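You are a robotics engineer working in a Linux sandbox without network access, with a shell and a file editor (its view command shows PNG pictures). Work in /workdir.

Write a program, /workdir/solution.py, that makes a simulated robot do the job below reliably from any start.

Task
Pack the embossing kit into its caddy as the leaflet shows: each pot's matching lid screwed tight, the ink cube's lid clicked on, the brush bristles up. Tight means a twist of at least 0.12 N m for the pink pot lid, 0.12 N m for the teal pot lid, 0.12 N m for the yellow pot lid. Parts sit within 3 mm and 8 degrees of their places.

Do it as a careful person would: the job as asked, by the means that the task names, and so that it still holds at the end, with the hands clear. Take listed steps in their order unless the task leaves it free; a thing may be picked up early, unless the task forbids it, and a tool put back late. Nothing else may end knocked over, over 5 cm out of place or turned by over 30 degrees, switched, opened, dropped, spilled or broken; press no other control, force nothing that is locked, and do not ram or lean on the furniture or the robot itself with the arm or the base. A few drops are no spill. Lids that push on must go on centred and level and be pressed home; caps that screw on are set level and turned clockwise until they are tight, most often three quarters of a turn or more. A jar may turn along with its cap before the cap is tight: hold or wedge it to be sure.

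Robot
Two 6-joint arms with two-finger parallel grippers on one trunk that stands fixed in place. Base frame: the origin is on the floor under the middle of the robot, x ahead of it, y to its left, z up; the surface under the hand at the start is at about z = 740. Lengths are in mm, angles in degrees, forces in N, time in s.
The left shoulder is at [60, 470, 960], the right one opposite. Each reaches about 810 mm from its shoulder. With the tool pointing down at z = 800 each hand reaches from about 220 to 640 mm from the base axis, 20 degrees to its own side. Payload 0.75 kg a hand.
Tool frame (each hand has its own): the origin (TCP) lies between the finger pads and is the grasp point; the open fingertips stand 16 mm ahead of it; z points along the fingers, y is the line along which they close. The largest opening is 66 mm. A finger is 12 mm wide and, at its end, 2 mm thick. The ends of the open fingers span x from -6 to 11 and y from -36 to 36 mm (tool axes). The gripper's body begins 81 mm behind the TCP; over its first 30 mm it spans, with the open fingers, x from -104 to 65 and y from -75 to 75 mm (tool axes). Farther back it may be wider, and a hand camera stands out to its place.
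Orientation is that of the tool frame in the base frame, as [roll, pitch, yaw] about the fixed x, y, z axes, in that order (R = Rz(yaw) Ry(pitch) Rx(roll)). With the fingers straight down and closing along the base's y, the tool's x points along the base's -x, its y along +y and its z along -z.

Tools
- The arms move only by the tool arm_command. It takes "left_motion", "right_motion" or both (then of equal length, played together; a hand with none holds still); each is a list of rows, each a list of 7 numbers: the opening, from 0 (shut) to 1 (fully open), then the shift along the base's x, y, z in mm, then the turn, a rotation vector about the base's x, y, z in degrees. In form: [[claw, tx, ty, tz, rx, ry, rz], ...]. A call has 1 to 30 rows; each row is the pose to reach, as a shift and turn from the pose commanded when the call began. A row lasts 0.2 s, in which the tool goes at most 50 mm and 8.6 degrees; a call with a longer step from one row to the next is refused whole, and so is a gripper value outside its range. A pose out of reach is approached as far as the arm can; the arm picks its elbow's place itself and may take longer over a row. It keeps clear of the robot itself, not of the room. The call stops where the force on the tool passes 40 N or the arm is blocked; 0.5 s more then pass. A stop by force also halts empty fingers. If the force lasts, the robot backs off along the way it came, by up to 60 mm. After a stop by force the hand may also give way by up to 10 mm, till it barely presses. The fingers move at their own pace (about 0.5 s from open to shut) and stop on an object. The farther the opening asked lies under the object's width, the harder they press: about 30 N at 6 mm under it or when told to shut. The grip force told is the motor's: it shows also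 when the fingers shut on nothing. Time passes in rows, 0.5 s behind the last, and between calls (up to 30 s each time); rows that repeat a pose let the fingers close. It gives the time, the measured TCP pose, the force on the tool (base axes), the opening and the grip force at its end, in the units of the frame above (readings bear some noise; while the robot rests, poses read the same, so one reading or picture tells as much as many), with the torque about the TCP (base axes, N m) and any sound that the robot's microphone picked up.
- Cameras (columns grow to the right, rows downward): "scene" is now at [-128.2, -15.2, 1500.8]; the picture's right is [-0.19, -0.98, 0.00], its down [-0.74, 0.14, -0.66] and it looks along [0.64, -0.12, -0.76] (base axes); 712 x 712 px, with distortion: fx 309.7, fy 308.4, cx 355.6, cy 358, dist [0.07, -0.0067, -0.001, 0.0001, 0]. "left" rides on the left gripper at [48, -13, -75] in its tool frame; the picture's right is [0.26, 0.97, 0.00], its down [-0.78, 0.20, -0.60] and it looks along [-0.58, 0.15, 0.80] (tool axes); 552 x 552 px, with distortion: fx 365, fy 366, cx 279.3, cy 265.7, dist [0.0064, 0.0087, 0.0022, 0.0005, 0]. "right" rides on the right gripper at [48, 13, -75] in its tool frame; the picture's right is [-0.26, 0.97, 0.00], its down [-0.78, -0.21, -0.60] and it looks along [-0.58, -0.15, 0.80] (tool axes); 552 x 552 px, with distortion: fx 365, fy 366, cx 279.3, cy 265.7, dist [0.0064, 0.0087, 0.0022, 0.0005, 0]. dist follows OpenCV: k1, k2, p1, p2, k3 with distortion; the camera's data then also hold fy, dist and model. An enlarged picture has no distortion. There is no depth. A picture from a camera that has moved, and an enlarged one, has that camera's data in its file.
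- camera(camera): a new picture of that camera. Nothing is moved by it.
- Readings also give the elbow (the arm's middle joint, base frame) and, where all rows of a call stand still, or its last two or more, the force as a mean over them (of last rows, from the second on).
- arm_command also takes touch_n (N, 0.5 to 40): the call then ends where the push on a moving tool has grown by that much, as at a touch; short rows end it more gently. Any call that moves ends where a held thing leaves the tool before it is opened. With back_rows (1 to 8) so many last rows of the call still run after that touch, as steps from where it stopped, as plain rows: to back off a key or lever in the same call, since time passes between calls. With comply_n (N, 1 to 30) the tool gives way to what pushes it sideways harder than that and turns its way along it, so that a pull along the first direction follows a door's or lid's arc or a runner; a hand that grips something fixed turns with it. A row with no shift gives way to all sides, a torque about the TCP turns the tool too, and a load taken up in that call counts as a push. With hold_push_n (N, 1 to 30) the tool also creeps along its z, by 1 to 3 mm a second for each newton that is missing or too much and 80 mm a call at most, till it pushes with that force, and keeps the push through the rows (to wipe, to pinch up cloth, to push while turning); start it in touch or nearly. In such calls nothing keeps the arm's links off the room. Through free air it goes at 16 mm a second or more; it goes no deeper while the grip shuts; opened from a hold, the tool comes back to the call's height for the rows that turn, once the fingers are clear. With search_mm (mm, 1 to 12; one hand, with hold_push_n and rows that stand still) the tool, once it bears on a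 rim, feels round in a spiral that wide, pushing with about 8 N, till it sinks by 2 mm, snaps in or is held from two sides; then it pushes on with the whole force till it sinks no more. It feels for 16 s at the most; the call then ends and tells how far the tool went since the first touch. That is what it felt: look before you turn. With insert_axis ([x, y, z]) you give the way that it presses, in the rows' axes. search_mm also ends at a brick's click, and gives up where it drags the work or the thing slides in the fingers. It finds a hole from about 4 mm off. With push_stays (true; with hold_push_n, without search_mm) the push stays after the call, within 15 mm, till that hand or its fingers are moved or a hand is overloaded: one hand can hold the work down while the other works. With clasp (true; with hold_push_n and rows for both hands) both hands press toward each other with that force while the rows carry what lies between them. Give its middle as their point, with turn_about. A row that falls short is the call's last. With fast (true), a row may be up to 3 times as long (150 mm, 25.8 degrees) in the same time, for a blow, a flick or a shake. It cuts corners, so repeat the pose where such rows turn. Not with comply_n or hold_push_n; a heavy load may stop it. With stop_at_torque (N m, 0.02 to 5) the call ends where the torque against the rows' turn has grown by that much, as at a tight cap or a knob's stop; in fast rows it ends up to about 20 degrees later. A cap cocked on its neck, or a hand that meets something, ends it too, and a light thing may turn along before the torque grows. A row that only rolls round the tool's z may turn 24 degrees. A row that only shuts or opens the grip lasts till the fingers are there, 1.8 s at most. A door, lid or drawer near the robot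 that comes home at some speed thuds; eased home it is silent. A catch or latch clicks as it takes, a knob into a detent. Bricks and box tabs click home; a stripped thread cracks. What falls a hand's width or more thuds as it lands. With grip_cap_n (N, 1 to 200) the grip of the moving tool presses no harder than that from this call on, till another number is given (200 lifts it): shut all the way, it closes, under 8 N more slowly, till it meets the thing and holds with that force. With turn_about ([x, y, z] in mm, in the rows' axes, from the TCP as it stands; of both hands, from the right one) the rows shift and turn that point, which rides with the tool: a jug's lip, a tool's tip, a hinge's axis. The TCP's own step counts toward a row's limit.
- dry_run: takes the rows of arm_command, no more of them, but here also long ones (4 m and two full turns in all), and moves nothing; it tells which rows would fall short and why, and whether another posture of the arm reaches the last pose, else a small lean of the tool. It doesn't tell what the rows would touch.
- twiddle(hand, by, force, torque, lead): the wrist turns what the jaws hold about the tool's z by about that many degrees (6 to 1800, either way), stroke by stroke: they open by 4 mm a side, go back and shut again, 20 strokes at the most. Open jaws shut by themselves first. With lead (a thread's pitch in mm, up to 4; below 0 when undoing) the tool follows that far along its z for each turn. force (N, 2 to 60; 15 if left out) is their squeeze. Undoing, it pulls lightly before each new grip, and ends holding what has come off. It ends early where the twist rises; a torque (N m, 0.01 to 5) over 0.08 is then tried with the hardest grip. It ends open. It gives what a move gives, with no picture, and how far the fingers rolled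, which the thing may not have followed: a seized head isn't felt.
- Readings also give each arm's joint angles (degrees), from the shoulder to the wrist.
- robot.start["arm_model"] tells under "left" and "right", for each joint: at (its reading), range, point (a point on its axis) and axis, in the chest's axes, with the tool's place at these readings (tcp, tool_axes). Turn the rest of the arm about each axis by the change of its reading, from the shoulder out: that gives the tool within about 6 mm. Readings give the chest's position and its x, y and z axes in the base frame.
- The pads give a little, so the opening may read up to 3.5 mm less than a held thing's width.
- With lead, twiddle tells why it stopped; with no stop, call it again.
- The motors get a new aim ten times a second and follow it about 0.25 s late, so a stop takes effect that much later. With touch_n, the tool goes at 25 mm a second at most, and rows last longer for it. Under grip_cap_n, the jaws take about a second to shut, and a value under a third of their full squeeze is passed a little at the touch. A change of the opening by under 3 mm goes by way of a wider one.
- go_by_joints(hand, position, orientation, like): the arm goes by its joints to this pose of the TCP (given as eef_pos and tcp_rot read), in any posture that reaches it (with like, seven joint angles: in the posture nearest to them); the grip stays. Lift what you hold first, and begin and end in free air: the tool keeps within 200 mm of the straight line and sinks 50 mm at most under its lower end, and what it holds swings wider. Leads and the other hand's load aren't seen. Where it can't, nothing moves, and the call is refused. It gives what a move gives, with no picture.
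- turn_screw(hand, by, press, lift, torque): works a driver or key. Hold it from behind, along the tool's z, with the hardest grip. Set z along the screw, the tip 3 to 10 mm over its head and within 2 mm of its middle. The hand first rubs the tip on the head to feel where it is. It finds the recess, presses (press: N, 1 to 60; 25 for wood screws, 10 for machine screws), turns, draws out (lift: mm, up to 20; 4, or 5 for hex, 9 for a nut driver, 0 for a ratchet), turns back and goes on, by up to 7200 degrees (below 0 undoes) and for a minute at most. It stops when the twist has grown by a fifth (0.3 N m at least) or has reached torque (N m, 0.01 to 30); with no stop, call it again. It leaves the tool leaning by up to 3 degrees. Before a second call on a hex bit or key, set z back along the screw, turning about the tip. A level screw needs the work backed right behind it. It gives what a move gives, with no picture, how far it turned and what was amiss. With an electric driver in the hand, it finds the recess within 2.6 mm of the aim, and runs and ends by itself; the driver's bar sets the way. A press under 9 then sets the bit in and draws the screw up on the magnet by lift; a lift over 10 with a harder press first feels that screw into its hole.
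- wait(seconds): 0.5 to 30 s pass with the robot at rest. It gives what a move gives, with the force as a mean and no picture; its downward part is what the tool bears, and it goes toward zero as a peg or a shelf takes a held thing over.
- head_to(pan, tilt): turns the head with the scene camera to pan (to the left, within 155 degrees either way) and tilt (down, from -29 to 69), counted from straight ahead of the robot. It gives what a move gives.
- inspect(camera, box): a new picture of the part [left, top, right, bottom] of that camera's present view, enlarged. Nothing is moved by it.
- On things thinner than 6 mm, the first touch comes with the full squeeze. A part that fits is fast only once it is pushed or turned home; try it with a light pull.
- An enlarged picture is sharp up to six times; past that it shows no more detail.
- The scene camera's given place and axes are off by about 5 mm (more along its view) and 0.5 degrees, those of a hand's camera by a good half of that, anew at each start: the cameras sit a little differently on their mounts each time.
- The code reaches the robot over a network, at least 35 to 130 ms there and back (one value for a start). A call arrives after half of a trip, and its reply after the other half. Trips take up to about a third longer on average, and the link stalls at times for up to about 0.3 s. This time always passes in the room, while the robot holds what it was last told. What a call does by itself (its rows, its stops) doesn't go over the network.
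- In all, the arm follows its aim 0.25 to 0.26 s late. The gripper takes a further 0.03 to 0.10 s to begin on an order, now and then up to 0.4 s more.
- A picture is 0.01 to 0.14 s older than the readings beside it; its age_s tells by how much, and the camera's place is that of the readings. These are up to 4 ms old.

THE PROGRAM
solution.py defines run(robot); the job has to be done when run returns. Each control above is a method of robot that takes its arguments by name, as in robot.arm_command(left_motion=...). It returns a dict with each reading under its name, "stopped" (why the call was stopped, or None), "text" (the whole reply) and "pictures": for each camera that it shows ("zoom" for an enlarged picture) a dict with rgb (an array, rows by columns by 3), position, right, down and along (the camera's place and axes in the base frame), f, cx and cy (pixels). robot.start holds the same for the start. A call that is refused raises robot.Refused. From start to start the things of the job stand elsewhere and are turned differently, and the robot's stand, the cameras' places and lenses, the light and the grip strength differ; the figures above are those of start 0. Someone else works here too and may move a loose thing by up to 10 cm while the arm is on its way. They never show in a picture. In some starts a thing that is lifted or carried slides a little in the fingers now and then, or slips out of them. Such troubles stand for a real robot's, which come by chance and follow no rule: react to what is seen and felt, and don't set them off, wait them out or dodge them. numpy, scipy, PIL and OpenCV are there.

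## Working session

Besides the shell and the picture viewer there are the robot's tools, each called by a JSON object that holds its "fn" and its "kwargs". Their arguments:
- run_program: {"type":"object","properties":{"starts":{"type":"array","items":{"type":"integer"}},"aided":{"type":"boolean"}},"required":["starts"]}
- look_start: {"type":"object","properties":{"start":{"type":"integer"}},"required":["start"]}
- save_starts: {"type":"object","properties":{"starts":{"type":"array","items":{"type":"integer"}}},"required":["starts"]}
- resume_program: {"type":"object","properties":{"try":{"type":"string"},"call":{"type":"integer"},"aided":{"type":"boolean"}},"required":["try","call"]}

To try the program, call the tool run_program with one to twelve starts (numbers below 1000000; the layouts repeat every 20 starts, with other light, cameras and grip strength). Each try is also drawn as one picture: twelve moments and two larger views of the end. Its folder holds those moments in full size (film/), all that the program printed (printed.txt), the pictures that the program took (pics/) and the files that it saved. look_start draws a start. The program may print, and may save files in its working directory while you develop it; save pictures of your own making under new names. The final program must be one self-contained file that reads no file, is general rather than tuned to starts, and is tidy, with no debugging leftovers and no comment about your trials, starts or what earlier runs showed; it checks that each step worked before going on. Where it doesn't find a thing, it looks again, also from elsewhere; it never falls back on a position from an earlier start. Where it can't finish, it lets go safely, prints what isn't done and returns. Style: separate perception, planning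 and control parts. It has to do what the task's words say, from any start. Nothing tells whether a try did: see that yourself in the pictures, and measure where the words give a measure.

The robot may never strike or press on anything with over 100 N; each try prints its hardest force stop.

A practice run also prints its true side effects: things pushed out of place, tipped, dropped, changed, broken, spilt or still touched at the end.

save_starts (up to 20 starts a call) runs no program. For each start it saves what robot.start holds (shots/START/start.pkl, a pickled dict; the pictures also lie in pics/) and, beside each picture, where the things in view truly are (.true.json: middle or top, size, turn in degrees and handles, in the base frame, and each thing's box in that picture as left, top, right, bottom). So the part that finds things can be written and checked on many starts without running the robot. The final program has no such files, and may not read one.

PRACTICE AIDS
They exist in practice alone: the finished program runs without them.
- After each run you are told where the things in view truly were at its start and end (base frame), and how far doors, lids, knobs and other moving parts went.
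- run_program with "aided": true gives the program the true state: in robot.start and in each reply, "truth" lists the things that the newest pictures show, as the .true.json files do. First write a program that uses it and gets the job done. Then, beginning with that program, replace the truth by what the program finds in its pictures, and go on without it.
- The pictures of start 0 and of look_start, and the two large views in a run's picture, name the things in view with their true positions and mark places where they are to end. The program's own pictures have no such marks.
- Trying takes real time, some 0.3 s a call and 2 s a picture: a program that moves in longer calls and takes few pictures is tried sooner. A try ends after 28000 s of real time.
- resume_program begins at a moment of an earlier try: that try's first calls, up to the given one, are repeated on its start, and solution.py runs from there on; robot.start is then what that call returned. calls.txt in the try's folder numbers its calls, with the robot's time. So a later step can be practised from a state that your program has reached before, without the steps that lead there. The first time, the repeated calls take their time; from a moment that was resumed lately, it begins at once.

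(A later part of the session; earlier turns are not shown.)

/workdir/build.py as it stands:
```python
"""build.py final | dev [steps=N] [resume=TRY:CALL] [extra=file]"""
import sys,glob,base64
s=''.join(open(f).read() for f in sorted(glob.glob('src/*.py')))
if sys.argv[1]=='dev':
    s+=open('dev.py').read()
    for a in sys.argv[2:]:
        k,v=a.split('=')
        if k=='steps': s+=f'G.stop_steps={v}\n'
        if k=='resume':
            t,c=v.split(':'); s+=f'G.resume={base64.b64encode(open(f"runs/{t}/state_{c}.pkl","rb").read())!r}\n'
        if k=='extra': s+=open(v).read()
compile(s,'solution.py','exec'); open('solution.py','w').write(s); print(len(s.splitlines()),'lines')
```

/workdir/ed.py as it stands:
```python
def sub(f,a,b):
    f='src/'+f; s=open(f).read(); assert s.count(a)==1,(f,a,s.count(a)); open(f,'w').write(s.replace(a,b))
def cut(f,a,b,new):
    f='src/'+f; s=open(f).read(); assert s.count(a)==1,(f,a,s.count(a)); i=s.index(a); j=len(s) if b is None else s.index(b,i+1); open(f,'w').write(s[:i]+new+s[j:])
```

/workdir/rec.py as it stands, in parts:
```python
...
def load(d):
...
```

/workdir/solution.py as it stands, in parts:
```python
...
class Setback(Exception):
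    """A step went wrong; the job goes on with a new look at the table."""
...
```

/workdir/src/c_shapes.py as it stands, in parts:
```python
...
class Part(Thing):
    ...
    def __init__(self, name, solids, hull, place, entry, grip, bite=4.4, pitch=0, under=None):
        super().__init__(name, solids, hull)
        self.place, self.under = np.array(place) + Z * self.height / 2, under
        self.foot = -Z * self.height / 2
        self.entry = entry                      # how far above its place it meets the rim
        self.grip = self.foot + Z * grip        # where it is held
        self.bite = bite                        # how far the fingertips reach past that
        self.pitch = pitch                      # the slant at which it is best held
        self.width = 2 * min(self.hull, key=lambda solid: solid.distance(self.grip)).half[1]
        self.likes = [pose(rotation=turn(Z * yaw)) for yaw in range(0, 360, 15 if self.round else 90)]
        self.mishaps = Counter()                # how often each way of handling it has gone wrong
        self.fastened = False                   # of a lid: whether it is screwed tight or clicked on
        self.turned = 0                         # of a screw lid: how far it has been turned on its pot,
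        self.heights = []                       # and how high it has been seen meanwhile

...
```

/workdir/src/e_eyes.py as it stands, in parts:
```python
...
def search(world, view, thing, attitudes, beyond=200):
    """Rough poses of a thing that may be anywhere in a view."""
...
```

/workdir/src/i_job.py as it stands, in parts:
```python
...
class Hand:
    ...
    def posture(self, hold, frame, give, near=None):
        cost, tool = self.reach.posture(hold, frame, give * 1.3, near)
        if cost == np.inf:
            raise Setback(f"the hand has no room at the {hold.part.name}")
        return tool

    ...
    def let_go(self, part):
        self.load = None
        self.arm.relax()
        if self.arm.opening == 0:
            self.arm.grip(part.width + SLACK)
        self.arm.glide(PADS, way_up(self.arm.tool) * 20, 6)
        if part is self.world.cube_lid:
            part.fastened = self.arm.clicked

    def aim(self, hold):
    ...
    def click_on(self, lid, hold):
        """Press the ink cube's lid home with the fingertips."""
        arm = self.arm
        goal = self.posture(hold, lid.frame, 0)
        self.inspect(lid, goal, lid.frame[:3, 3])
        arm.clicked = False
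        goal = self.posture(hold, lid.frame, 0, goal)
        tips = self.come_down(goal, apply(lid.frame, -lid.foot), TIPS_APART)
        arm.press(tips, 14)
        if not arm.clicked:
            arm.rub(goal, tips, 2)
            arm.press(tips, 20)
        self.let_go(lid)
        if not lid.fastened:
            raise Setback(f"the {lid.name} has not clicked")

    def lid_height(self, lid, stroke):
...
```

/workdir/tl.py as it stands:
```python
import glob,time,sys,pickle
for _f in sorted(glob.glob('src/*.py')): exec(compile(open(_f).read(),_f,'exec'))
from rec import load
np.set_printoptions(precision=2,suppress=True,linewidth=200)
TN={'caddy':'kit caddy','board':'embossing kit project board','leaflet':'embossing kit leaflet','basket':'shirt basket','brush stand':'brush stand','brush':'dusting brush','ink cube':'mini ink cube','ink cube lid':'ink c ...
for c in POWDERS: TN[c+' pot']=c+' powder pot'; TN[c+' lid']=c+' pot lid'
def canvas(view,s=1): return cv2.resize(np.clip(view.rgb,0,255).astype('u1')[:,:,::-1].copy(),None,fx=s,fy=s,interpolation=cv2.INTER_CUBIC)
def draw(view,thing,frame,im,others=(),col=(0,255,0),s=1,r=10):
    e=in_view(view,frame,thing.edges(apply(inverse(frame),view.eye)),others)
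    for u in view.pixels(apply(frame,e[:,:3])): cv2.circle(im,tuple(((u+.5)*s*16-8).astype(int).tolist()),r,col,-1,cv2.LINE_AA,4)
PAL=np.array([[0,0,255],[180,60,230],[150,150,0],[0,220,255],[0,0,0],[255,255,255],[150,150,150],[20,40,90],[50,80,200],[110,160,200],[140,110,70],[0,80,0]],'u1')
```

```bash
cd /workdir; cat replay.py | head -40; grep -n "def tru" -A12 dev.py; ls runs/061_start103; tail -45 runs/066_start168/calls.txt | head -5; awk '{print $4}' runs/066_start168/calls.txt | tail -130 | uniq -c | tr '\n' ';'; echo;  awk '{print $4}' runs/066_start188/calls.txt | tail -130 | uniq -c | tr '\n' ';'
```

```text
"""offline replay of a recorded try up to a call; then G.job is the program's state"""
exec(open('tl.py').read())
exec(compile(open('dev.py').read(),'dev.py','exec'))
class Done(BaseException): pass
class Replay:
    class Refused(Exception): pass
    def __init__(s,calls,first,last): s.calls=calls; s.n=first; s.last=last; s.start=next(c[2] for c in calls[first::-1] if 'left_tcp_rot' in c[2])
    def __getattr__(s,name):
        def call(**kw):
            s.n+=1
            if s.n>s.last or s.n>=len(s.calls): raise Done()
            n,k,r=s.calls[s.n]
            while n!=name and n=='arm_command': s.n+=1; G.rec.n+=1; n,k,r=s.calls[s.n]
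            if n!=name:
                if name=='arm_command': s.n-=1; G.rec.n-=1; return next(c[2] for c in s.calls[s.n::-1] if c[0] in('arm_command','start'))
                print('DIVERGED at',s.n,n,name); raise Done()
            if 'refused' in r: raise s.Refused(r['refused'])
            return r
        return call
_inst=False
def replay(d,last,first=None,out=None):
    """run from the last saved state at or before first (default: before last) up to call last"""
    global _inst
    if not _inst: instrument(); _inst=True
    calls=load(d); G.save=False; G.LOG=out or open('/dev/null','w'); G.depth=0
    ns=sorted(int(f.split('_')[-1][:-4]) for f in glob.glob(f'runs/{d}/state_*.pkl'))
    first=max(n for n in ns if n<=(last-1 if first is None else first))
    rec=Rec(Replay(calls,first,last)); rec.n=first
    for c in calls[:first+1]:
        for t in c[2].get('truth',[]): rec.truth[t['name']]=t
    G.job=restore(rec,pickle.load(open(f'runs/{d}/state_{first}.pkl','rb'))) if first else Job(rec)
    try: G.job.run()
    except Done: pass
    return G.job
30:def tru(thing):
31-    t=G.rec.truth.get(TN.get(thing.name))
32-    return t and (np.array(t['centre']),t['yaw'],t['tilt'])
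33-def in_caddy(thing):
34-    t,c=tru(thing),tru(G.job.world.caddy)
35-    if not t or not c: return None
36-    return turn(-Z*c[1])@(t[0]-c[0])
37-def err(thing,frame=None):
38-    frame=thing.frame if frame is None else frame
39-    if frame is None: return 'None'
40-    t=tru(thing); s=f'at {frame[:3,3].round(1)} lean {lean(frame):.1f}'
41-    if not t: return s
42-    if thing is G.job.world.caddy or G.job.world.caddy.frame is None: return s+f' yaw {np.degrees(np.arctan2(frame[1,0],frame[0,0])):.1f} TRUE {t}'
calls.txt
film
film.png
fits.pkl
log.txt
pics
printed.txt
rec.pkl
solution.py
state_0.pkl
state_124.pkl
state_160.pkl
state_196.pkl
state_236.pkl
state_281.pkl
state_316.pkl
state_357.pkl
state_407.pkl
state_442.pkl
state_484.pkl
state_552.pkl
state_583.pkl
state_618.pkl
state_640.pkl
state_678.pkl
state_89.pkl
833 1378.0 s arm_command
834 1379.6 s arm_command
835 1381.1 s arm_command
836 1382.1 s arm_command
837 1383.8 s arm_command
      7 arm_command;      1 camera;     14 arm_command;      1 camera;      1 arm_command;      3 inspect;      1 arm_command;      1 camera;      7 arm_command;      1 camera;      2 arm_command;      1 camera;      1 arm_command;      1 camera;     17 arm_command;      3 inspect;      1 arm_command;      1 camera;      6 arm_command;      1 camera;      1 arm_command;      1 camera;      1 arm_command;      1 camera;     17 arm_command;      3 inspect;      1 arm_command;      1 camera;      9 arm_command;      1 camera;      1 arm_command;      1 camera;      1 arm_command;      1 camera;     16 arm_command;      3 inspect;
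     12 arm_command;      1 camera;     11 arm_command;      1 camera;      1 arm_command;      3 inspect;      1 arm_command;      1 camera;      7 arm_command;      1 camera;      2 arm_command;      1 camera;      1 arm_command;      1 camera;     15 arm_command;      3 inspect;      1 arm_command;      1 camera;      8 arm_command;      1 camera;      1 arm_command;      1 camera;      1 arm_command;      1 camera;     15 arm_command;      3 inspect;      1 arm_command;      1 camera;     11 arm_command;      1 camera;      1 arm_command;      1 camera;      1 arm_command;      1 camera;     14 arm_command;      3 inspect;
```

```bash
cd /workdir && cat rec.py | head -30; cat > /tmp/c.py <<'EOF'
import pickle,glob,re,sys
def calls(f):
    f=open(f,'rb')
    while True:
        try: yield pickle.load(f)
        except EOFError: return
first=True
for d in sorted(glob.glob('runs/0[456]*/rec.pkl')):
    out=[];T={}
    for n,c in enumerate(calls(d)):
        r=c[2]
        if re.search('heard',r.get('text','')): out.append(f"{n}:"+re.search('heard[^\n]*',r['text'])[0][:40])
        seen=False
        for t in r.get('truth',[]):
            T[t['name']]=t
            if t['name']=='ink cube lid':
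                seen=True
                if first: print(t); first=False
        if seen and 'mini ink cube' in T:
            l,c_=T['ink cube lid'],T['mini ink cube']
            if abs(l['centre'][0]-c_['centre'][0])<6 and abs(l['centre'][1]-c_['centre'][1])<6 and l['centre'][2]<792:
                s=f"z{l['centre'][2]:.0f}/t{l['tilt']}/c{c_['centre'][2]:.0f}"
                if not out or not out[-1].endswith(s): out.append(f'{n}:'+s)
    print(d.split('/')[1],*out[-9:])
EOF
timeout 200 python /tmp/c.py
```

```text
import pickle,cv2,numpy as np,glob
class Pic(dict):
    def __getitem__(s,k):
        v=dict.__getitem__(s,k)
        if k=='rgb' and isinstance(v,str): return cv2.imread(v)[:,:,::-1]
        return v
def load(d):
    out=[]; f=open(f'runs/{d}/rec.pkl','rb')
    files=sorted(glob.glob(f'runs/{d}/pics/*.png'),key=lambda p:int(p.split('/')[-1].split('_')[0]))
    while True:
        try: n,kw,r=pickle.load(f)
        except Exception: return out
        for k,p in r['pictures'].items():
            if p['rgb'] is None:
                fn=next((x for x in files if x.endswith(f'_{k}.png')),None)
                if fn: files.remove(fn)
                r['pictures'][k]=Pic(p,rgb=fn)
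            else: p['rgb']=cv2.imdecode(p['rgb'],1)[:,:,::-1]
        out.append((n,kw,r))
{'name': 'ink cube lid', 'centre': [459.0, -249.0, 755.0], 'size': [41.0, 41.0, 12.0], 'yaw': 102.0, 'tilt': 0, 'foot_top_z': [749.0, 761.0]}
040_start59
041_start59
042_start50 851:z789/t2/c770 852:z785/t2/c771 855:z785/t2/c770 856:z786/t2/c770 857:z785/t0/c770 874:z785/t1/c770 875:heard: snap 875:z784/t1/c770 876:z784/t0/c770
042_start56 750:z790/t1/c770 751:z785/t2/c770 752:z785/t1/c770 756:z785/t0/c770 774:heard: snap 774:z784/t1/c770 776:z784/t0/c770
043_start59
044_start40 669:z788/t1/c770 670:z785/t1/c770 675:z785/t0/c770 691:heard: snap 691:z784/t0/c770
044_start41 636:z788/t1/c770 638:z788/t0/c770 639:z785/t1/c770 641:heard: snap 641:z784/t1/c770 642:z784/t1/c771 643:z784/t0/c770
044_start49 691:z786/t1/c771 692:z785/t1/c770 696:z785/t0/c770 714:heard: snap 714:z784/t0/c770
045_start43 647:z791/t1/c770 648:z786/t1/c771 649:z785/t1/c770 651:z785/t0/c770 669:heard: snap 669:z784/t0/c770
045_start47 618:z789/t1/c770 619:z785/t0/c770 621:heard: snap 621:z784/t0/c770
045_start48 2210:z777/t1/c763 2211:z777/t0/c763 2212:z778/t1/c764 2213:z779/t1/c765 2215:z777/t1/c764 2218:z778/t2/c764 2220:z777/t1/c764 2227:z779/t7/c766 2228:z777/t0/c763
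045_start57 875:z789/t2/c770 876:z785/t2/c770 880:z789/t2/c770 881:z785/t0/c770 897:heard: snap 897:z784/t0/c770
045_start79 1042:z791/t3/c770 1045:z790/t3/c770 1046:z788/t3/c770 1047:z789/t3/c770 1048:z786/t3/c771 1049:heard: snap 1049:z785/t3/c771 1050:z785/t2/c771 1052:z784/t0/c770
046_start42 743:z791/t0/c770 744:z787/t0/c770 745:z786/t1/c771 746:z785/t1/c770 747:z785/t0/c770 766:heard: snap 766:z784/t0/c770
046_start43 668:z788/t0/c770 669:z785/t0/c770 671:z785/t1/c770 672:heard: snap 672:z784/t1/c770 673:z784/t0/c771 674:z784/t0/c770
046_start44 735:z791/t1/c770 736:z785/t0/c770 737:z785/t1/c770 739:z785/t0/c770 758:heard: snap 758:z784/t0/c770
046_start45
046_start46 779:z790/t0/c770 780:z788/t0/c770 781:z785/t1/c770 782:z785/t0/c770 783:z785/t1/c770 786:z785/t0/c770 801:heard: snap 801:z784/t0/c770
046_start48 940:z787/t1/c770 941:z785/t1/c770 943:heard: snap 943:z784/t1/c770 946:z784/t0/c770
047_start45 608:z789/t2/c770 609:z786/t2/c770 610:z785/t2/c770 614:z785/t0/c770 631:heard: snap 631:z784/t1/c770 632:z784/t0/c770
047_start51 903:z788/t3/c770 904:z785/t2/c770 909:z785/t0/c770 925:heard: snap 925:z784/t0/c770
047_start52 802:z786/t5/c771 803:z785/t4/c771 804:heard: snap 804:z784/t1/c770 805:z784/t1/c771 806:z785/t1/c771 807:z784/t0/c770
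047_start53 608:z789/t0/c770 609:z786/t0/c770 610:z785/t0/c770 615:heard: snap 615:z785/t0/c770
047_start54 783:z787/t5/c770 784:z786/t5/c770 787:z785/t5/c770 788:z786/t5/c770 789:z785/t0/c770 807:z785/t1/c770 808:heard: snap 808:z784/t0/c770
047_start55 635:z790/t1/c770 636:z787/t1/c771 637:z785/t1/c770 642:z785/t0/c770 659:heard: snap 659:z784/t0/c770
047_start58 705:z785/t1/c770 707:z785/t1/c771 708:z785/t1/c770 709:z786/t1/c771 710:z785/t0/c770 729:z786/t2/c770 730:heard: snap 730:z784/t1/c770 731:z784/t0/c770
048_start60
048_start62 641:z787/t0/c770 642:z785/t0/c770 662:z785/t1/c770 663:heard: snap 663:z784/t1/c770 664:z784/t0/c770
048_start64 733:heard: thud 756:z790/t2/c770 757:z786/t1/c770 758:z785/t1/c770 762:z785/t0/c770 779:heard: snap 779:z784/t1/c770 780:z784/t0/c770
048_start66 714:z788/t2/c770 715:z785/t1/c770 720:z785/t0/c770 734:heard: snap 734:z784/t0/c770
048_start70
048_start73
050_start63
050_start65
051_start65 720:z788/t0/c770 721:z786/t0/c771 722:z785/t0/c770 724:z785/t1/c770 726:heard: snap 726:z784/t1/c771 727:z784/t0/c770
052_start73 124:z789/t0/c770 125:z785/t1/c770 127:z785/t0/c770 144:heard: snap 144:z784/t0/c770
053_start63 649:z788/t1/c770 650:z785/t1/c771 651:z785/t1/c770 653:heard: snap 653:z784/t1/c770 655:z784/t0/c770
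053_start67
053_start68 1055:z786/t1/c771 1056:z785/t0/c770 1059:z787/t0/c771 1060:z785/t0/c770 1075:heard: snap 1075:z784/t0/c770
053_start69 747:z791/t2/c770 748:z787/t2/c771 749:z785/t2/c770 753:z786/t2/c770 754:z785/t0/c770 772:heard: snap 772:z784/t0/c770
053_start71
053_start72 510:heard: thud 925:z786/t1/c770 926:z785/t1/c770 929:heard: snap 929:z784/t1/c770 930:z784/t1/c771 931:z784/t0/c770
054_start71
055_start72
056_start74 691:z790/t2/c770 692:z786/t2/c770 693:z785/t2/c771 694:z785/t1/c770 696:z786/t1/c771 697:z785/t0/c770 712:heard: snap 712:z784/t0/c770
056_start75 627:z790/t1/c770 628:z786/t1/c770 629:z785/t1/c770 631:z786/t1/c770 632:z785/t0/c770 648:heard: snap 648:z784/t0/c770
056_start76 681:z788/t1/c770 682:z785/t1/c770 685:heard: snap 685:z784/t1/c770 687:z784/t0/c770
056_start77 815:z786/t3/c770 817:heard: snap 817:z784/t2/c771 819:z784/t0/c770
056_start78 674:z791/t1/c770 675:z787/t1/c770 676:z785/t1/c770 681:z785/t0/c770 697:heard: snap 697:z784/t1/c770 699:z784/t0/c770
056_start80 611:z790/t1/c770 612:z785/t0/c770 613:z785/t1/c770 615:heard: snap 615:z784/t1/c770 617:z784/t0/c770
056_start82 651:z788/t1/c770 652:z787/t1/c771 653:z785/t1/c770 658:z785/t0/c770 673:heard: snap 673:z784/t1/c770 674:z784/t0/c770
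056_start85 601:z790/t1/c770 602:z786/t1/c770 603:z785/t1/c770 608:z785/t0/c770 626:heard: snap 626:z784/t0/c770
057_start81 624:z788/t1/c770 625:z785/t1/c770 628:heard: snap 628:z784/t0/c770 629:z784/t0/c771 630:z784/t0/c770
057_start83 615:z790/t2/c770 616:z786/t2/c771 617:z785/t1/c771 618:z785/t1/c770 619:heard: snap 619:z784/t1/c770 620:z786/t1/c773 621:z784/t0/c770
057_start84 677:z789/t1/c770 678:z785/t1/c770 682:z786/t1/c770 683:z785/t0/c770 701:heard: snap 701:z784/t0/c770
057_start86 714:z790/t1/c770 715:z785/t1/c770 720:z785/t0/c770 736:heard: snap 736:z784/t0/c770
057_start87 569:z791/t1/c770 572:z785/t0/c771 573:z785/t0/c770 574:z785/t1/c770 575:z785/t0/c770 576:z786/t0/c771 577:z785/t0/c770 593:heard: snap 593:z784/t0/c770
057_start88 795:z788/t0/c770 796:z785/t0/c770 799:heard: snap 799:z784/t0/c770
057_start89 661:z785/t1/c770 664:heard: snap 664:z784/t1/c771 666:z784/t0/c770
057_start90 789:z789/t2/c770 790:z786/t2/c770 791:z785/t2/c770 792:z785/t1/c770 793:z785/t2/c770 795:z785/t0/c770 811:heard: snap 811:z784/t0/c770
057_start91 929:z791/t2/c770 932:z786/t2/c770 933:z786/t2/c771 934:heard: snap 934:z785/t2/c771 936:z784/t1/c770 938:z784/t1/c771 939:z784/t0/c770
057_start92 725:z788/t1/c770 726:z785/t0/c770 727:z785/t1/c770 731:z785/t0/c770 747:heard: snap 747:z784/t0/c770
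057_start93 602:z790/t0/c770 603:z787/t0/c770 604:z785/t1/c770 607:heard: snap 607:z784/t1/c770 609:z784/t0/c770
057_start99 980:z786/t2/c770 982:z786/t2/c771 983:heard: snap 983:z784/t2/c771 985:z784/t0/c770
059_start103 617:z785/t0/c770 620:heard: snap 620:z784/t0/c770
059_start108 817:z787/t0/c770 818:z785/t0/c770 821:heard: snap 821:z784/t0/c770
060_start77 236:z790/t0/c770 237:z785/t0/c770 239:z785/t1/c770 240:z785/t0/c770
060_start84 215:z788/t2/c770 216:z786/t2/c770 217:z785/t2/c770 220:z787/t2/c770 221:z785/t0/c770
060_start92 169:z789/t2/c770 170:z786/t2/c770 171:z785/t2/c770 174:z786/t2/c770 175:z785/t0/c770
061_start103 610:z791/t1/c770 611:z790/t1/c770 612:z785/t3/c770 613:z786/t2/c771 615:z785/t2/c770 616:z786/t2/c771 617:z785/t0/c770 638:heard: snap 638:z784/t0/c770
061_start112 771:z788/t1/c770 772:z785/t1/c770 777:z785/t0/c770 795:z785/t1/c770 796:heard: snap 796:z784/t1/c770 797:z784/t0/c770
061_start113 675:z789/t1/c770 676:z785/t1/c770 677:z785/t0/c770 678:z785/t1/c770 681:z785/t0/c770 699:z785/t1/c770 700:heard: snap 700:z784/t0/c770
061_start114 684:z789/t1/c770 685:z786/t1/c771 687:z785/t1/c770 688:heard: snap 688:z784/t1/c770 689:z784/t1/c771 690:z784/t0/c770
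061_start117 821:z790/t3/c770 822:z786/t3/c770 823:z785/t3/c770 825:z785/t0/c770 843:z785/t1/c770 844:heard: snap 844:z784/t0/c770
061_start119 908:z791/t4/c770 909:z789/t3/c770 912:z787/t3/c770 913:z786/t3/c770 914:z785/t4/c770 917:z786/t4/c770 918:z785/t0/c770 934:heard: snap 934:z784/t0/c770
061_start121 653:z790/t2/c771 654:z790/t1/c770 655:z785/t1/c770 660:z785/t0/c770 674:heard: snap 674:z784/t0/c770
061_start123 625:z790/t1/c770 626:z787/t1/c771 627:z786/t0/c771 628:z785/t0/c770 647:heard: snap 647:z784/t0/c770
061_start125 659:z789/t2/c770 660:z785/t2/c771 661:z785/t2/c770 662:z785/t1/c770 663:z785/t2/c770 665:z785/t0/c770 683:heard: snap 683:z784/t0/c770
061_start128 841:z786/t0/c770 842:z785/t0/c770 845:heard: snap 845:z784/t0/c770 846:z784/t0/c771 847:z784/t0/c770
061_start130 798:z790/t3/c770 799:z786/t3/c770 800:z786/t2/c771 801:z785/t2/c770 806:z785/t0/c770 820:heard: snap 820:z784/t0/c770
061_start131 944:z791/t2/c770 945:z790/t2/c770 946:z788/t2/c770 947:z785/t2/c770 952:z785/t0/c770 968:heard: snap 968:z784/t0/c770
063_start124
063_start134
063_start140
064_start126
064_start140
```

```bash
cd /workdir && cat > /tmp/c2.py <<'EOF'
import pickle,glob,re,sys
def calls(f):
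    f=open(f,'rb')
    while True:
        try: yield pickle.load(f)
        except EOFError: return
for d,a,b in (('047_start53',607,622),('057_start81',625,633),('061_start128',842,850),('046_start44',737,762)):
    print('==',d); T={}
    for n,c in enumerate(calls(f'runs/{d}/rec.pkl')):
        r=c[2]
        for t in r.get('truth',[]): T[t['name']]=t
        if a<=n<=b:
            side='left' if 'left_motion' in c[1] else 'right'
            l,q=T['ink cube lid'],T['mini ink cube']
            rows=c[1].get(side+'_motion')
            print(n,c[0],rows and (len(rows),[round(x,1) for x in rows[-1]]),r.get(side+'_finger_gap'),r.get(side+'_ft_force'),'lid',l['centre'],l['yaw'],l['tilt'],l['foot_top_z'],'cube',q['centre'],q['yaw'],q['foot_top_z'],re.findall('heard[^\n]*',r.get('text','')))
    print('end',T['ink cube lid'],T['mini ink cube'])
EOF
python /tmp/c2.py; for f in runs/0[56]*/log.txt; do awk '/click_on/{f=1} f&&/ rub /{print FILENAME": rub in click_on"; exit} /= click_on|carry|pick/{f=0}' $f; done; grep -n -A12 "click_on" runs/061_start103/log.txt | cut -c1-160 | head -30
```

```text
== 047_start53
607 arm_command (2, [0.0, 0.0, 1.4, -3.2, 0.3, 0.0, 0.2]) 40.1 [-2.9, -4.2, 2.9] lid [410.0, -72.0, 795.0] 154.0 0 [789.0, 801.0] cube [409.0, -72.0, 770.0] -26.0 [756.0, 785.0] []
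608 arm_command (3, [0.0, -0.3, -0.1, -4.8, -0.1, 0.1, -0.5]) 40.1 [-6.0, -4.7, 2.9] lid [408.0, -72.0, 789.0] 153.0 0 [783.0, 795.0] cube [409.0, -72.0, 770.0] -26.0 [756.0, 785.0] []
609 arm_command (3, [0.0, 1.7, -0.3, -4.2, -0.2, -0.4, 0.1]) 40.1 [-1.2, -1.3, 5.1] lid [410.0, -72.0, 786.0] 154.0 0 [780.0, 792.0] cube [409.0, -72.0, 770.0] -26.0 [756.0, 785.0] []
610 arm_command (2, [0.0, -0.8, -0.2, -2.9, -0.1, 0.3, -0.2]) 40.1 [-12.0, -12.6, 5.9] lid [410.0, -71.0, 785.0] 153.0 0 [779.0, 791.0] cube [410.0, -71.0, 770.0] -26.0 [756.0, 785.0] []
611 arm_command (2, [0.0, -1.0, -1.2, -1.9, -0.3, 0.4, 0.4]) 40.1 [-11.3, -12.6, 6.1] lid [410.0, -71.0, 785.0] 153.0 0 [779.0, 791.0] cube [410.0, -71.0, 770.0] -26.0 [756.0, 785.0] []
612 arm_command (2, [0.0, -0.2, -0.2, -1.4, -0.1, 0.2, 0.1]) 40.1 [-2.4, -3.9, 7.6] lid [410.0, -71.0, 785.0] 153.0 0 [779.0, 791.0] cube [410.0, -71.0, 770.0] -26.0 [756.0, 785.0] []
613 arm_command (3, [0.0, -1.4, -0.6, 1.6, -0.1, -0.0, -0.2]) 40.1 [7.2, 8.1, 8.0] lid [410.0, -72.0, 785.0] 153.0 0 [779.0, 791.0] cube [410.0, -71.0, 770.0] -26.0 [756.0, 785.0] []
614 arm_command (2, [0.0, 5.2, 4.2, 15.4, 1.3, -1.3, 0.0]) 40.1 [-5.0, -5.3, -0.5] lid [410.0, -72.0, 785.0] 153.0 0 [779.0, 791.0] cube [410.0, -71.0, 770.0] -26.0 [756.0, 785.0] []
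615 arm_command (4, [np.float64(0.8), 0.0, 0.0, 0.0, 0.0, 0.0, 0.0]) 54.1 [-5.2, -4.8, -1.3] lid [410.0, -71.0, 785.0] 153.0 0 [779.0, 791.0] cube [410.0, -71.0, 770.0] -26.0 [756.0, 785.0] ['heard: snap']
616 arm_command (5, [np.float64(0.8), 1.4, 0.8, 29.6, 1.0, -1.0, -0.1]) 54.1 [9.8, 11.6, -5.2] lid [410.0, -71.0, 785.0] 153.0 0 [779.0, 791.0] cube [410.0, -71.0, 770.0] -26.0 [756.0, 785.0] []
617 arm_command (2, [np.float64(0.8), -1.5, -1.8, -11.4, -0.9, 0.7, 0.2]) 54.1 [0.5, 1.9, -0.5] lid [410.0, -71.0, 785.0] 153.0 0 [779.0, 791.0] cube [410.0, -71.0, 770.0] -26.0 [756.0, 785.0] []
618 arm_command (6, [np.float64(0.8), 0.8, 0.2, 34.1, 1.3, -1.2, -0.1]) 54.1 [-0.5, 0.1, -7.3] lid [410.0, -71.0, 785.0] 153.0 0 [779.0, 791.0] cube [410.0, -71.0, 770.0] -26.0 [756.0, 785.0] []
619 arm_command (29, [1.0, -157.8, -404.2, 161.6, 2.4, 2.4, -70.2]) 66.1 [9.4, -0.4, 4.2] lid [410.0, -71.0, 785.0] 153.0 0 [779.0, 791.0] cube [410.0, -71.0, 770.0] -26.0 [756.0, 785.0] []
620 inspect None None None lid [410.0, -71.0, 785.0] 153.0 0 [779.0, 791.0] cube [410.0, -71.0, 770.0] -26.0 [756.0, 785.0] []
621 inspect None None None lid [410.0, -71.0, 785.0] 153.0 0 [779.0, 791.0] cube [410.0, -71.0, 770.0] -26.0 [756.0, 785.0] []
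622 inspect None None None lid [410.0, -71.0, 785.0] 153.0 0 [779.0, 791.0] cube [410.0, -71.0, 770.0] -26.0 [756.0, 785.0] []
end {'name': 'ink cube lid', 'centre': [408.0, -71.0, 785.0], 'size': [41.0, 41.0, 12.0], 'yaw': 153.0, 'tilt': 0, 'foot_top_z': [779.0, 791.0]} {'name': 'mini ink cube', 'centre': [408.0, -71.0, 770.0], 'size': [40.0, 40.0, 29.0], 'yaw': -26.0, 'tilt': 0, 'foot_top_z': [756.0, 785.0]}
== 057_start81
625 arm_command (3, [0.0, -0.3, -0.5, -5.0, -0.2, 0.1, 0.1]) 40.0 [-6.1, -9.6, 3.6] lid [425.0, 25.0, 785.0] 94.0 1 [779.0, 792.0] cube [425.0, 25.0, 770.0] 4.0 [756.0, 785.0] []
626 arm_command (2, [0.0, -0.8, -0.3, -1.0, -0.1, 0.2, 0.0]) 40.0 [-16.1, -19.1, 2.6] lid [425.0, 25.0, 785.0] 94.0 1 [779.0, 792.0] cube [425.0, 25.0, 770.0] 4.0 [756.0, 785.0] []
627 arm_command (2, [0.0, -0.7, -0.3, -0.8, -0.1, 0.2, 0.0]) 40.0 [-2.7, -4.8, 3.7] lid [425.0, 25.0, 785.0] 94.0 1 [779.0, 792.0] cube [425.0, 25.0, 770.0] 4.0 [756.0, 785.0] []
628 arm_command (3, [0.0, -3.2, -3.0, -8.6, -0.9, 0.6, -0.2]) 40.0 [-6.9, -10.2, 6.8] lid [424.0, 24.0, 784.0] 94.0 0 [778.0, 790.0] cube [424.0, 24.0, 770.0] 4.0 [756.0, 785.0] ['heard: snap']
629 arm_command (2, [0.0, 4.4, 4.1, 18.9, 1.5, -1.2, -0.1]) 40.0 [3.4, 4.6, 1.6] lid [424.0, 24.0, 784.0] 94.0 0 [778.0, 790.0] cube [424.0, 24.0, 771.0] 4.0 [756.0, 785.0] []
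630 arm_command (4, [np.float64(0.8), 0.0, 0.0, 0.0, 0.0, 0.0, 0.0]) 54.1 [3.6, 5.2, 0.5] lid [424.0, 24.0, 784.0] 94.0 0 [778.0, 790.0] cube [424.0, 24.0, 770.0] 4.0 [756.0, 785.0] []
631 arm_command (5, [np.float64(0.8), 0.9, 0.9, 31.4, 1.0, -0.9, -0.1]) 54.1 [1.6, 1.8, -6.5] lid [424.0, 24.0, 784.0] 94.0 0 [778.0, 790.0] cube [424.0, 24.0, 770.0] 4.0 [756.0, 785.0] []
632 arm_command (2, [np.float64(0.8), -2.5, -3.2, -18.9, -1.5, 1.1, 0.2]) 54.1 [1.7, 2.8, -0.9] lid [424.0, 24.0, 784.0] 94.0 0 [778.0, 790.0] cube [424.0, 24.0, 770.0] 4.0 [756.0, 785.0] []
633 arm_command (6, [np.float64(0.8), 0.9, 0.9, 36.5, 1.4, -1.1, -0.1]) 54.1 [16.3, 18.2, -3.5] lid [424.0, 24.0, 784.0] 94.0 0 [778.0, 790.0] cube [424.0, 24.0, 770.0] 4.0 [756.0, 785.0] []
end {'name': 'ink cube lid', 'centre': [424.0, 24.0, 784.0], 'size': [41.0, 41.0, 12.0], 'yaw': 94.0, 'tilt': 0, 'foot_top_z': [778.0, 790.0]} {'name': 'mini ink cube', 'centre': [424.0, 24.0, 770.0], 'size': [40.0, 40.0, 29.0], 'yaw': 4.0, 'tilt': 0, 'foot_top_z': [756.0, 785.0]}
== 061_start128
842 arm_command (2, [0.0, -0.4, 0.0, -3.5, -0.0, 0.1, 0.2]) 40.0 [0.9, 0.9, 4.5] lid [469.0, -12.0, 785.0] -1.0 0 [779.0, 791.0] cube [469.0, -12.0, 770.0] -91.0 [756.0, 785.0] []
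843 arm_command (2, [0.0, 0.7, -1.1, -1.6, -0.3, -0.1, -0.4]) 40.0 [-17.8, -17.9, 5.1] lid [470.0, -12.0, 785.0] -1.0 0 [779.0, 791.0] cube [469.0, -12.0, 770.0] -91.0 [756.0, 785.0] []
844 arm_command (2, [0.0, 0.4, -0.8, -1.5, -0.3, -0.1, 0.2]) 40.0 [-5.8, -4.7, 6.6] lid [470.0, -12.0, 785.0] -1.0 0 [779.0, 791.0] cube [469.0, -12.0, 770.0] -91.0 [756.0, 785.0] []
845 arm_command (3, [0.0, -4.1, -0.6, -4.2, -0.4, 0.9, -0.3]) 40.0 [14.7, 13.8, 12.0] lid [470.0, -12.0, 784.0] -1.0 0 [778.0, 790.0] cube [470.0, -12.0, 770.0] -91.0 [756.0, 785.0] ['heard: snap']
846 arm_command (2, [0.0, 5.8, 4.1, 18.9, 1.6, -1.7, -0.1]) 40.0 [-10.4, -10.4, -1.4] lid [469.0, -12.0, 784.0] -1.0 0 [778.0, 790.0] cube [469.0, -12.0, 771.0] -91.0 [756.0, 785.0] []
847 arm_command (4, [np.float64(0.8), 0.0, 0.0, 0.0, 0.0, 0.0, 0.0]) 54.0 [0.7, 1.6, -0.1] lid [469.0, -12.0, 784.0] -1.0 0 [778.0, 790.0] cube [469.0, -12.0, 770.0] -91.0 [756.0, 785.0] []
848 arm_command (5, [np.float64(0.8), 0.9, 0.3, 31.7, 0.7, -1.0, 0.1]) 54.0 [10.8, 10.4, -5.9] lid [469.0, -12.0, 784.0] -1.0 0 [778.0, 790.0] cube [469.0, -12.0, 770.0] -91.0 [756.0, 785.0] []
849 arm_command (2, [np.float64(0.8), -3.0, -3.3, -17.6, -1.4, 1.3, 0.2]) 54.0 [3.7, 3.2, 0.3] lid [469.0, -12.0, 784.0] -1.0 0 [778.0, 790.0] cube [469.0, -12.0, 770.0] -91.0 [756.0, 785.0] []
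850 arm_command (6, [np.float64(0.8), 1.0, 0.6, 36.5, 1.2, -1.3, -0.1]) 54.0 [11.6, 11.9, -3.8] lid [469.0, -12.0, 784.0] -1.0 0 [778.0, 790.0] cube [469.0, -12.0, 770.0] -91.0 [756.0, 785.0] []
end {'name': 'ink cube lid', 'centre': [469.0, -12.0, 784.0], 'size': [41.0, 41.0, 12.0], 'yaw': -1.0, 'tilt': 0, 'foot_top_z': [778.0, 790.0]} {'name': 'mini ink cube', 'centre': [469.0, -12.0, 770.0], 'size': [40.0, 40.0, 29.0], 'yaw': -91.0, 'tilt': 0, 'foot_top_z': [756.0, 785.0]}
== 046_start44
737 arm_command (2, [0.0, 1.5, 1.1, -0.9, 0.2, -0.5, -0.4]) 39.9 [-3.9, -6.4, 6.2] lid [328.0, -4.0, 785.0] -20.0 1 [779.0, 791.0] cube [328.0, -4.0, 770.0] -19.0 [756.0, 785.0] []
738 arm_command (2, [0.0, -0.7, -1.6, -0.8, -0.5, 0.2, -0.0]) 39.9 [1.7, 0.2, 6.5] lid [328.0, -4.0, 785.0] -20.0 1 [779.0, 791.0] cube [328.0, -4.0, 770.0] -19.0 [756.0, 785.0] []
739 arm_command (3, [0.0, -3.2, -1.8, -3.8, -0.5, 0.5, 0.1]) 39.9 [5.2, 5.2, 8.5] lid [328.0, -4.0, 785.0] -20.0 0 [779.0, 791.0] cube [328.0, -4.0, 770.0] -19.0 [756.0, 785.0] []
740 arm_command (2, [0.0, 4.3, 4.9, 15.5, 1.6, -1.1, 0.0]) 39.9 [-1.9, -3.6, -1.3] lid [328.0, -4.0, 785.0] -20.0 0 [779.0, 791.0] cube [328.0, -4.0, 770.0] -19.0 [756.0, 785.0] []
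741 arm_command (4, [np.float64(0.8), 0.0, 0.0, 0.0, 0.0, 0.0, 0.0]) 54.0 [1.2, 2.2, 0.9] lid [328.0, -4.0, 785.0] -20.0 0 [779.0, 791.0] cube [328.0, -4.0, 770.0] -19.0 [756.0, 785.0] []
742 arm_command (5, [np.float64(0.8), 0.6, 0.8, 29.4, 1.1, -0.6, 0.1]) 54.0 [6.5, 8.9, -5.6] lid [328.0, -4.0, 785.0] -20.0 0 [779.0, 791.0] cube [328.0, -4.0, 770.0] -19.0 [756.0, 785.0] []
743 arm_command (2, [np.float64(0.8), -0.5, -1.3, -13.4, -0.9, 0.5, 0.0]) 54.0 [-6.2, -9.5, -0.9] lid [328.0, -4.0, 785.0] -20.0 0 [779.0, 791.0] cube [328.0, -4.0, 770.0] -19.0 [756.0, 785.0] []
744 arm_command (6, [np.float64(0.8), -0.4, 0.7, 34.6, 1.5, -0.8, 0.1]) 54.0 [6.5, 9.9, -5.7] lid [328.0, -4.0, 785.0] -20.0 0 [779.0, 791.0] cube [328.0, -4.0, 770.0] -19.0 [756.0, 785.0] []
745 arm_command (30, [1.0, -73.5, -470.5, 161.3, -2.5, 1.6, -71.7]) 66.0 [8.6, 1.1, 2.9] lid [328.0, -4.0, 785.0] -20.0 0 [779.0, 791.0] cube [328.0, -4.0, 770.0] -19.0 [756.0, 785.0] []
746 arm_command (2, [1.0, 0.0, 0.0, 0.0, 0.0, 0.0, 0.0]) 66.0 [8.5, 1.4, 2.1] lid [328.0, -4.0, 785.0] -20.0 0 [779.0, 791.0] cube [328.0, -4.0, 770.0] -19.0 [756.0, 785.0] []
747 inspect None None None lid [328.0, -4.0, 785.0] -20.0 0 [779.0, 791.0] cube [328.0, -4.0, 770.0] -19.0 [756.0, 785.0] []
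748 inspect None None None lid [328.0, -4.0, 785.0] -20.0 0 [779.0, 791.0] cube [328.0, -4.0, 770.0] -19.0 [756.0, 785.0] []
749 inspect None None None lid [328.0, -4.0, 785.0] -20.0 0 [779.0, 791.0] cube [328.0, -4.0, 770.0] -19.0 [756.0, 785.0] []
750 arm_command (30, [1.0, 71.2, 466.7, -174.9, 3.0, -0.5, 72.8]) 66.0 [-8.3, -14.9, 0.5] lid [328.0, -4.0, 785.0] -20.0 0 [779.0, 791.0] cube [328.0, -4.0, 770.0] -19.0 [756.0, 785.0] []
751 arm_command (2, [1.0, 0.0, 0.0, 0.0, 0.0, 0.0, 0.0]) 66.0 [-7.7, -15.1, 0.2] lid [328.0, -4.0, 785.0] -20.0 0 [779.0, 791.0] cube [328.0, -4.0, 770.0] -19.0 [756.0, 785.0] []
752 camera None None None lid [328.0, -4.0, 785.0] -20.0 0 [779.0, 791.0] cube [328.0, -4.0, 770.0] -19.0 [756.0, 785.0] []
753 arm_command (6, [0.5, 0.3, -0.6, -19.5, -2.4, 0.5, -1.0]) 32.1 [-7.8, -13.5, 1.5] lid [328.0, -4.0, 785.0] -20.0 0 [779.0, 791.0] cube [328.0, -4.0, 770.0] -19.0 [756.0, 785.0] []
754 arm_command (3, [0.5, 0.3, -1.4, -6.2, -0.3, 0.1, -0.0]) 32.1 [-1.4, -2.1, 3.7] lid [328.0, -4.0, 785.0] -20.0 0 [779.0, 791.0] cube [328.0, -4.0, 770.0] -19.0 [756.0, 785.0] []
755 arm_command (3, [0.5, -0.5, 0.3, -5.2, 0.0, 0.2, 0.0]) 32.1 [0.1, -2.1, 3.2] lid [328.0, -4.0, 785.0] -20.0 0 [779.0, 791.0] cube [328.0, -4.0, 770.0] -19.0 [756.0, 785.0] []
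756 arm_command (3, [0.5, 0.6, -0.1, -4.0, -0.2, -0.1, 0.0]) 32.1 [-1.9, -2.6, 3.9] lid [328.0, -4.0, 785.0] -20.0 0 [779.0, 791.0] cube [328.0, -4.0, 770.0] -19.0 [756.0, 785.0] []
757 arm_command (2, [0.5, -0.2, 0.1, -0.7, -0.1, 0.1, -0.2]) 32.1 [-2.5, -5.0, 3.6] lid [328.0, -4.0, 785.0] -20.0 0 [779.0, 791.0] cube [328.0, -4.0, 770.0] -19.0 [756.0, 785.0] []
758 arm_command (4, [0.5, -6.0, -8.2, -18.6, -2.2, 1.4, 0.2]) 32.1 [7.3, 12.1, 17.3] lid [327.0, -5.0, 784.0] -20.0 0 [778.0, 790.0] cube [327.0, -5.0, 770.0] -19.0 [756.0, 785.0] ['heard: snap']
759 arm_command (2, [0.5, 6.8, 9.1, 26.8, 3.0, -2.0, 0.0]) 32.1 [-2.7, -4.0, -0.3] lid [327.0, -5.0, 784.0] -20.0 0 [778.0, 790.0] cube [327.0, -5.0, 770.0] -19.0 [756.0, 785.0] []
760 arm_command (5, [0.5, 0.3, 1.0, 29.4, 1.3, -0.6, 0.1]) 32.1 [0.2, 0.1, -6.9] lid [327.0, -5.0, 784.0] -20.0 0 [778.0, 790.0] cube [327.0, -5.0, 770.0] -19.0 [756.0, 785.0] []
761 arm_command (30, [1.0, -72.8, -467.0, 173.0, -2.0, 0.5, -71.8]) 66.1 [9.0, 0.0, 1.6] lid [327.0, -5.0, 784.0] -20.0 0 [778.0, 790.0] cube [327.0, -5.0, 770.0] -19.0 [756.0, 785.0] []
762 arm_command (2, [1.0, 0.0, 0.0, 0.0, 0.0, 0.0, 0.0]) 66.1 [8.9, 0.9, 1.7] lid [327.0, -5.0, 784.0] -20.0 0 [778.0, 790.0] cube [327.0, -5.0, 770.0] -19.0 [756.0, 785.0] []
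end {'name': 'ink cube lid', 'centre': [328.0, -5.0, 784.0], 'size': [41.0, 41.0, 12.0], 'yaw': -19.0, 'tilt': 0, 'foot_top_z': [778.0, 790.0]} {'name': 'mini ink cube', 'centre': [328.0, -5.0, 770.0], 'size': [40.0, 40.0, 29.0], 'yaw': -19.0, 'tilt': 0, 'foot_top_z': [756.0, 785.0]}
657:[ 625 1158.3]   click_on left ink cube lid Hold(ink cube lid,left,pitch -30,cost 0.7)
658-[ 627 1167.1]       = go left q [-38.  52.  56. -26.  59.  68.] miss [ 0.06 -0.17  0.3   0.22  0.11 -0.18] (0.0s)
659-[ 628 1167.1]       = measure ink cube lid sup 0.94 like 0.58 shown 1.00 doubt 0.00 at [493.8   2.5 785.4] lean 0.0 ERR [-1.   1.   0.4] tilt 0 (0.1s)
660-[ 629 1169.4]         = go left q [-40.  57.  47. -24.  61.  65.] miss [ 0.03 -0.06  0.17  0.34  0.06 -0.12] (0.0s)
661-[ 632 1172.5]         = home_in miss [-0.11  0.27 14.22] (0.0s)
662-[ 637 1178.2]         = lower () left 0.6 miss [ 0.26 -0.37  0.61] turn [ 0.1 -0.  -0. ] F [-13.9  12.1   5.8] (0.0s)
663-[ 637 1178.2]       = come_down miss [ 0.2 -0.4  0.6  0.1 -0.  -0. ] (0.0s)
664-[ 638 1179.8]       >> ['heard: snap']
665-[ 638 1179.8]       = press 14.0 at [493.5   2.6 790.6] F [-11.8   8.9  15.1] M [-0.23 -0.37  0.17] q [-40.  59.  47. -25.  60.  65.] (0.0s)
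666-[ 640 1182.4]       = let_go true (array([493.,   8., 784.]), -90.0, 0) in caddy [-35. -33.  24.] rel 0.0 turned 0 (0.0s)
667-[ 640 1182.4] STEP
668-[ 644 1193.1]   = go left q [  0. -30. 126.   0.  84.   0.] miss [-0.29 -0.15  0.22  0.2  -0.26 -0.31] (0.0s)
669-[ 647 1193.1]   = survey 
```

```bash
cd /workdir && cat > /tmp/e.py <<'EOF'
from ed import sub
sub('i_job.py','''        if part is self.world.cube_lid:
            part.fastened = self.arm.clicked
''','''        part.clicked = self.arm.clicked
''')
sub('i_job.py','''        """Press the ink cube's lid home with the fingertips."""
''','''        """Press the ink cube's lid home with the fingertips, even if it clicked as it was set on."""
''')
sub('i_job.py','''        arm.clicked = False
        goal = self.posture(hold, lid.frame, 0, goal)
''','''        arm.clicked = lid.clicked
        goal = self.posture(hold, lid.frame, 0, goal)
''')
sub('i_job.py','''        if not lid.fastened:
            raise Setback(f"the {lid.name} has not clicked")
''','''        if not lid.clicked:
            raise Setback(f"the {lid.name} has not clicked")
        lid.fastened = True
''')
sub('c_shapes.py','''        self.fastened = False                   # of a lid: whether it is screwed tight or clicked on
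''','''        self.fastened = False                   # of a lid: whether it is screwed tight or pressed home
        self.clicked = False                    # of a lid that pushes on: whether it has been heard to click
''')
EOF
PYTHONPATH=. python /tmp/e.py; python build.py final; python chk.py | grep -v -E "unused local|arity"; diff old/final_065.py solution.py; grep -n -E "clicked|fastened|cube_lid" solution.py; cp solution.py old/final_067.py
```

```text
2072 lines
undefined top angle
unknown attrs ['Refused', 'arm_command', 'go_by_joints', 'head_to', 'start', 'x']
never loaded []
long []
402c402,403
<         self.fastened = False                   # of a lid: whether it is screwed tight or clicked on
---
>         self.fastened = False                   # of a lid: whether it is screwed tight or pressed home
>         self.clicked = False                    # of a lid that pushes on: whether it has been heard to click
1756,1757c1757
<         if part is self.world.cube_lid:
<             part.fastened = self.arm.clicked
---
>         part.clicked = self.arm.clicked
1846c1846
<         """Press the ink cube's lid home with the fingertips."""
---
>         """Press the ink cube's lid home with the fingertips, even if it clicked as it was set on."""
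1850c1850
<         arm.clicked = False
---
>         arm.clicked = lid.clicked
1858c1858
<         if not lid.fastened:
---
>         if not lid.clicked:
1859a1860
>         lid.fastened = True
402:        self.fastened = False                   # of a lid: whether it is screwed tight or pressed home
403:        self.clicked = False                    # of a lid that pushes on: whether it has been heard to click
448:def make_cube_lid(cube):
789:        self.cube_lid = make_cube_lid(self.cube)
790:        self.parts = [*self.pots, *self.lids, self.cube, self.cube_lid, self.brush]
848:        """Whether a part is at its place, or a lid ready to be fastened there."""
1468:               if top in riders and (top.fastened if top.under else not world.covered(top))]
1503:        self.clicked = False
1543:        self.clicked |= bool(re.search("heard.*(snap|click)", self.reply["text"]))
1656:        """Lower a load, rubbing it in if it meets a rim; tells whether it has clicked or come below some height."""
1657:        self.clicked = False
1658:        if self.lower(goal, point) < height or self.clicked:
1661:        return self.lower(goal, point) < height or self.clicked
1757:        part.clicked = self.arm.clicked
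1846:        """Press the ink cube's lid home with the fingertips, even if it clicked as it was set on."""
1850:        arm.clicked = lid.clicked
1854:        if not arm.clicked:
1858:        if not lid.clicked:
1859:            raise Setback(f"the {lid.name} has not clicked")
1860:        lid.fastened = True
1905:                lid.fastened = True
1944:        return [part for part in self.world.parts if not self.world.sits(part) or part.under and not part.fastened]
1949:                     if self.steps[part] < self.MOST_STEPS and part.under not in undone and not part.fastened), None)
```

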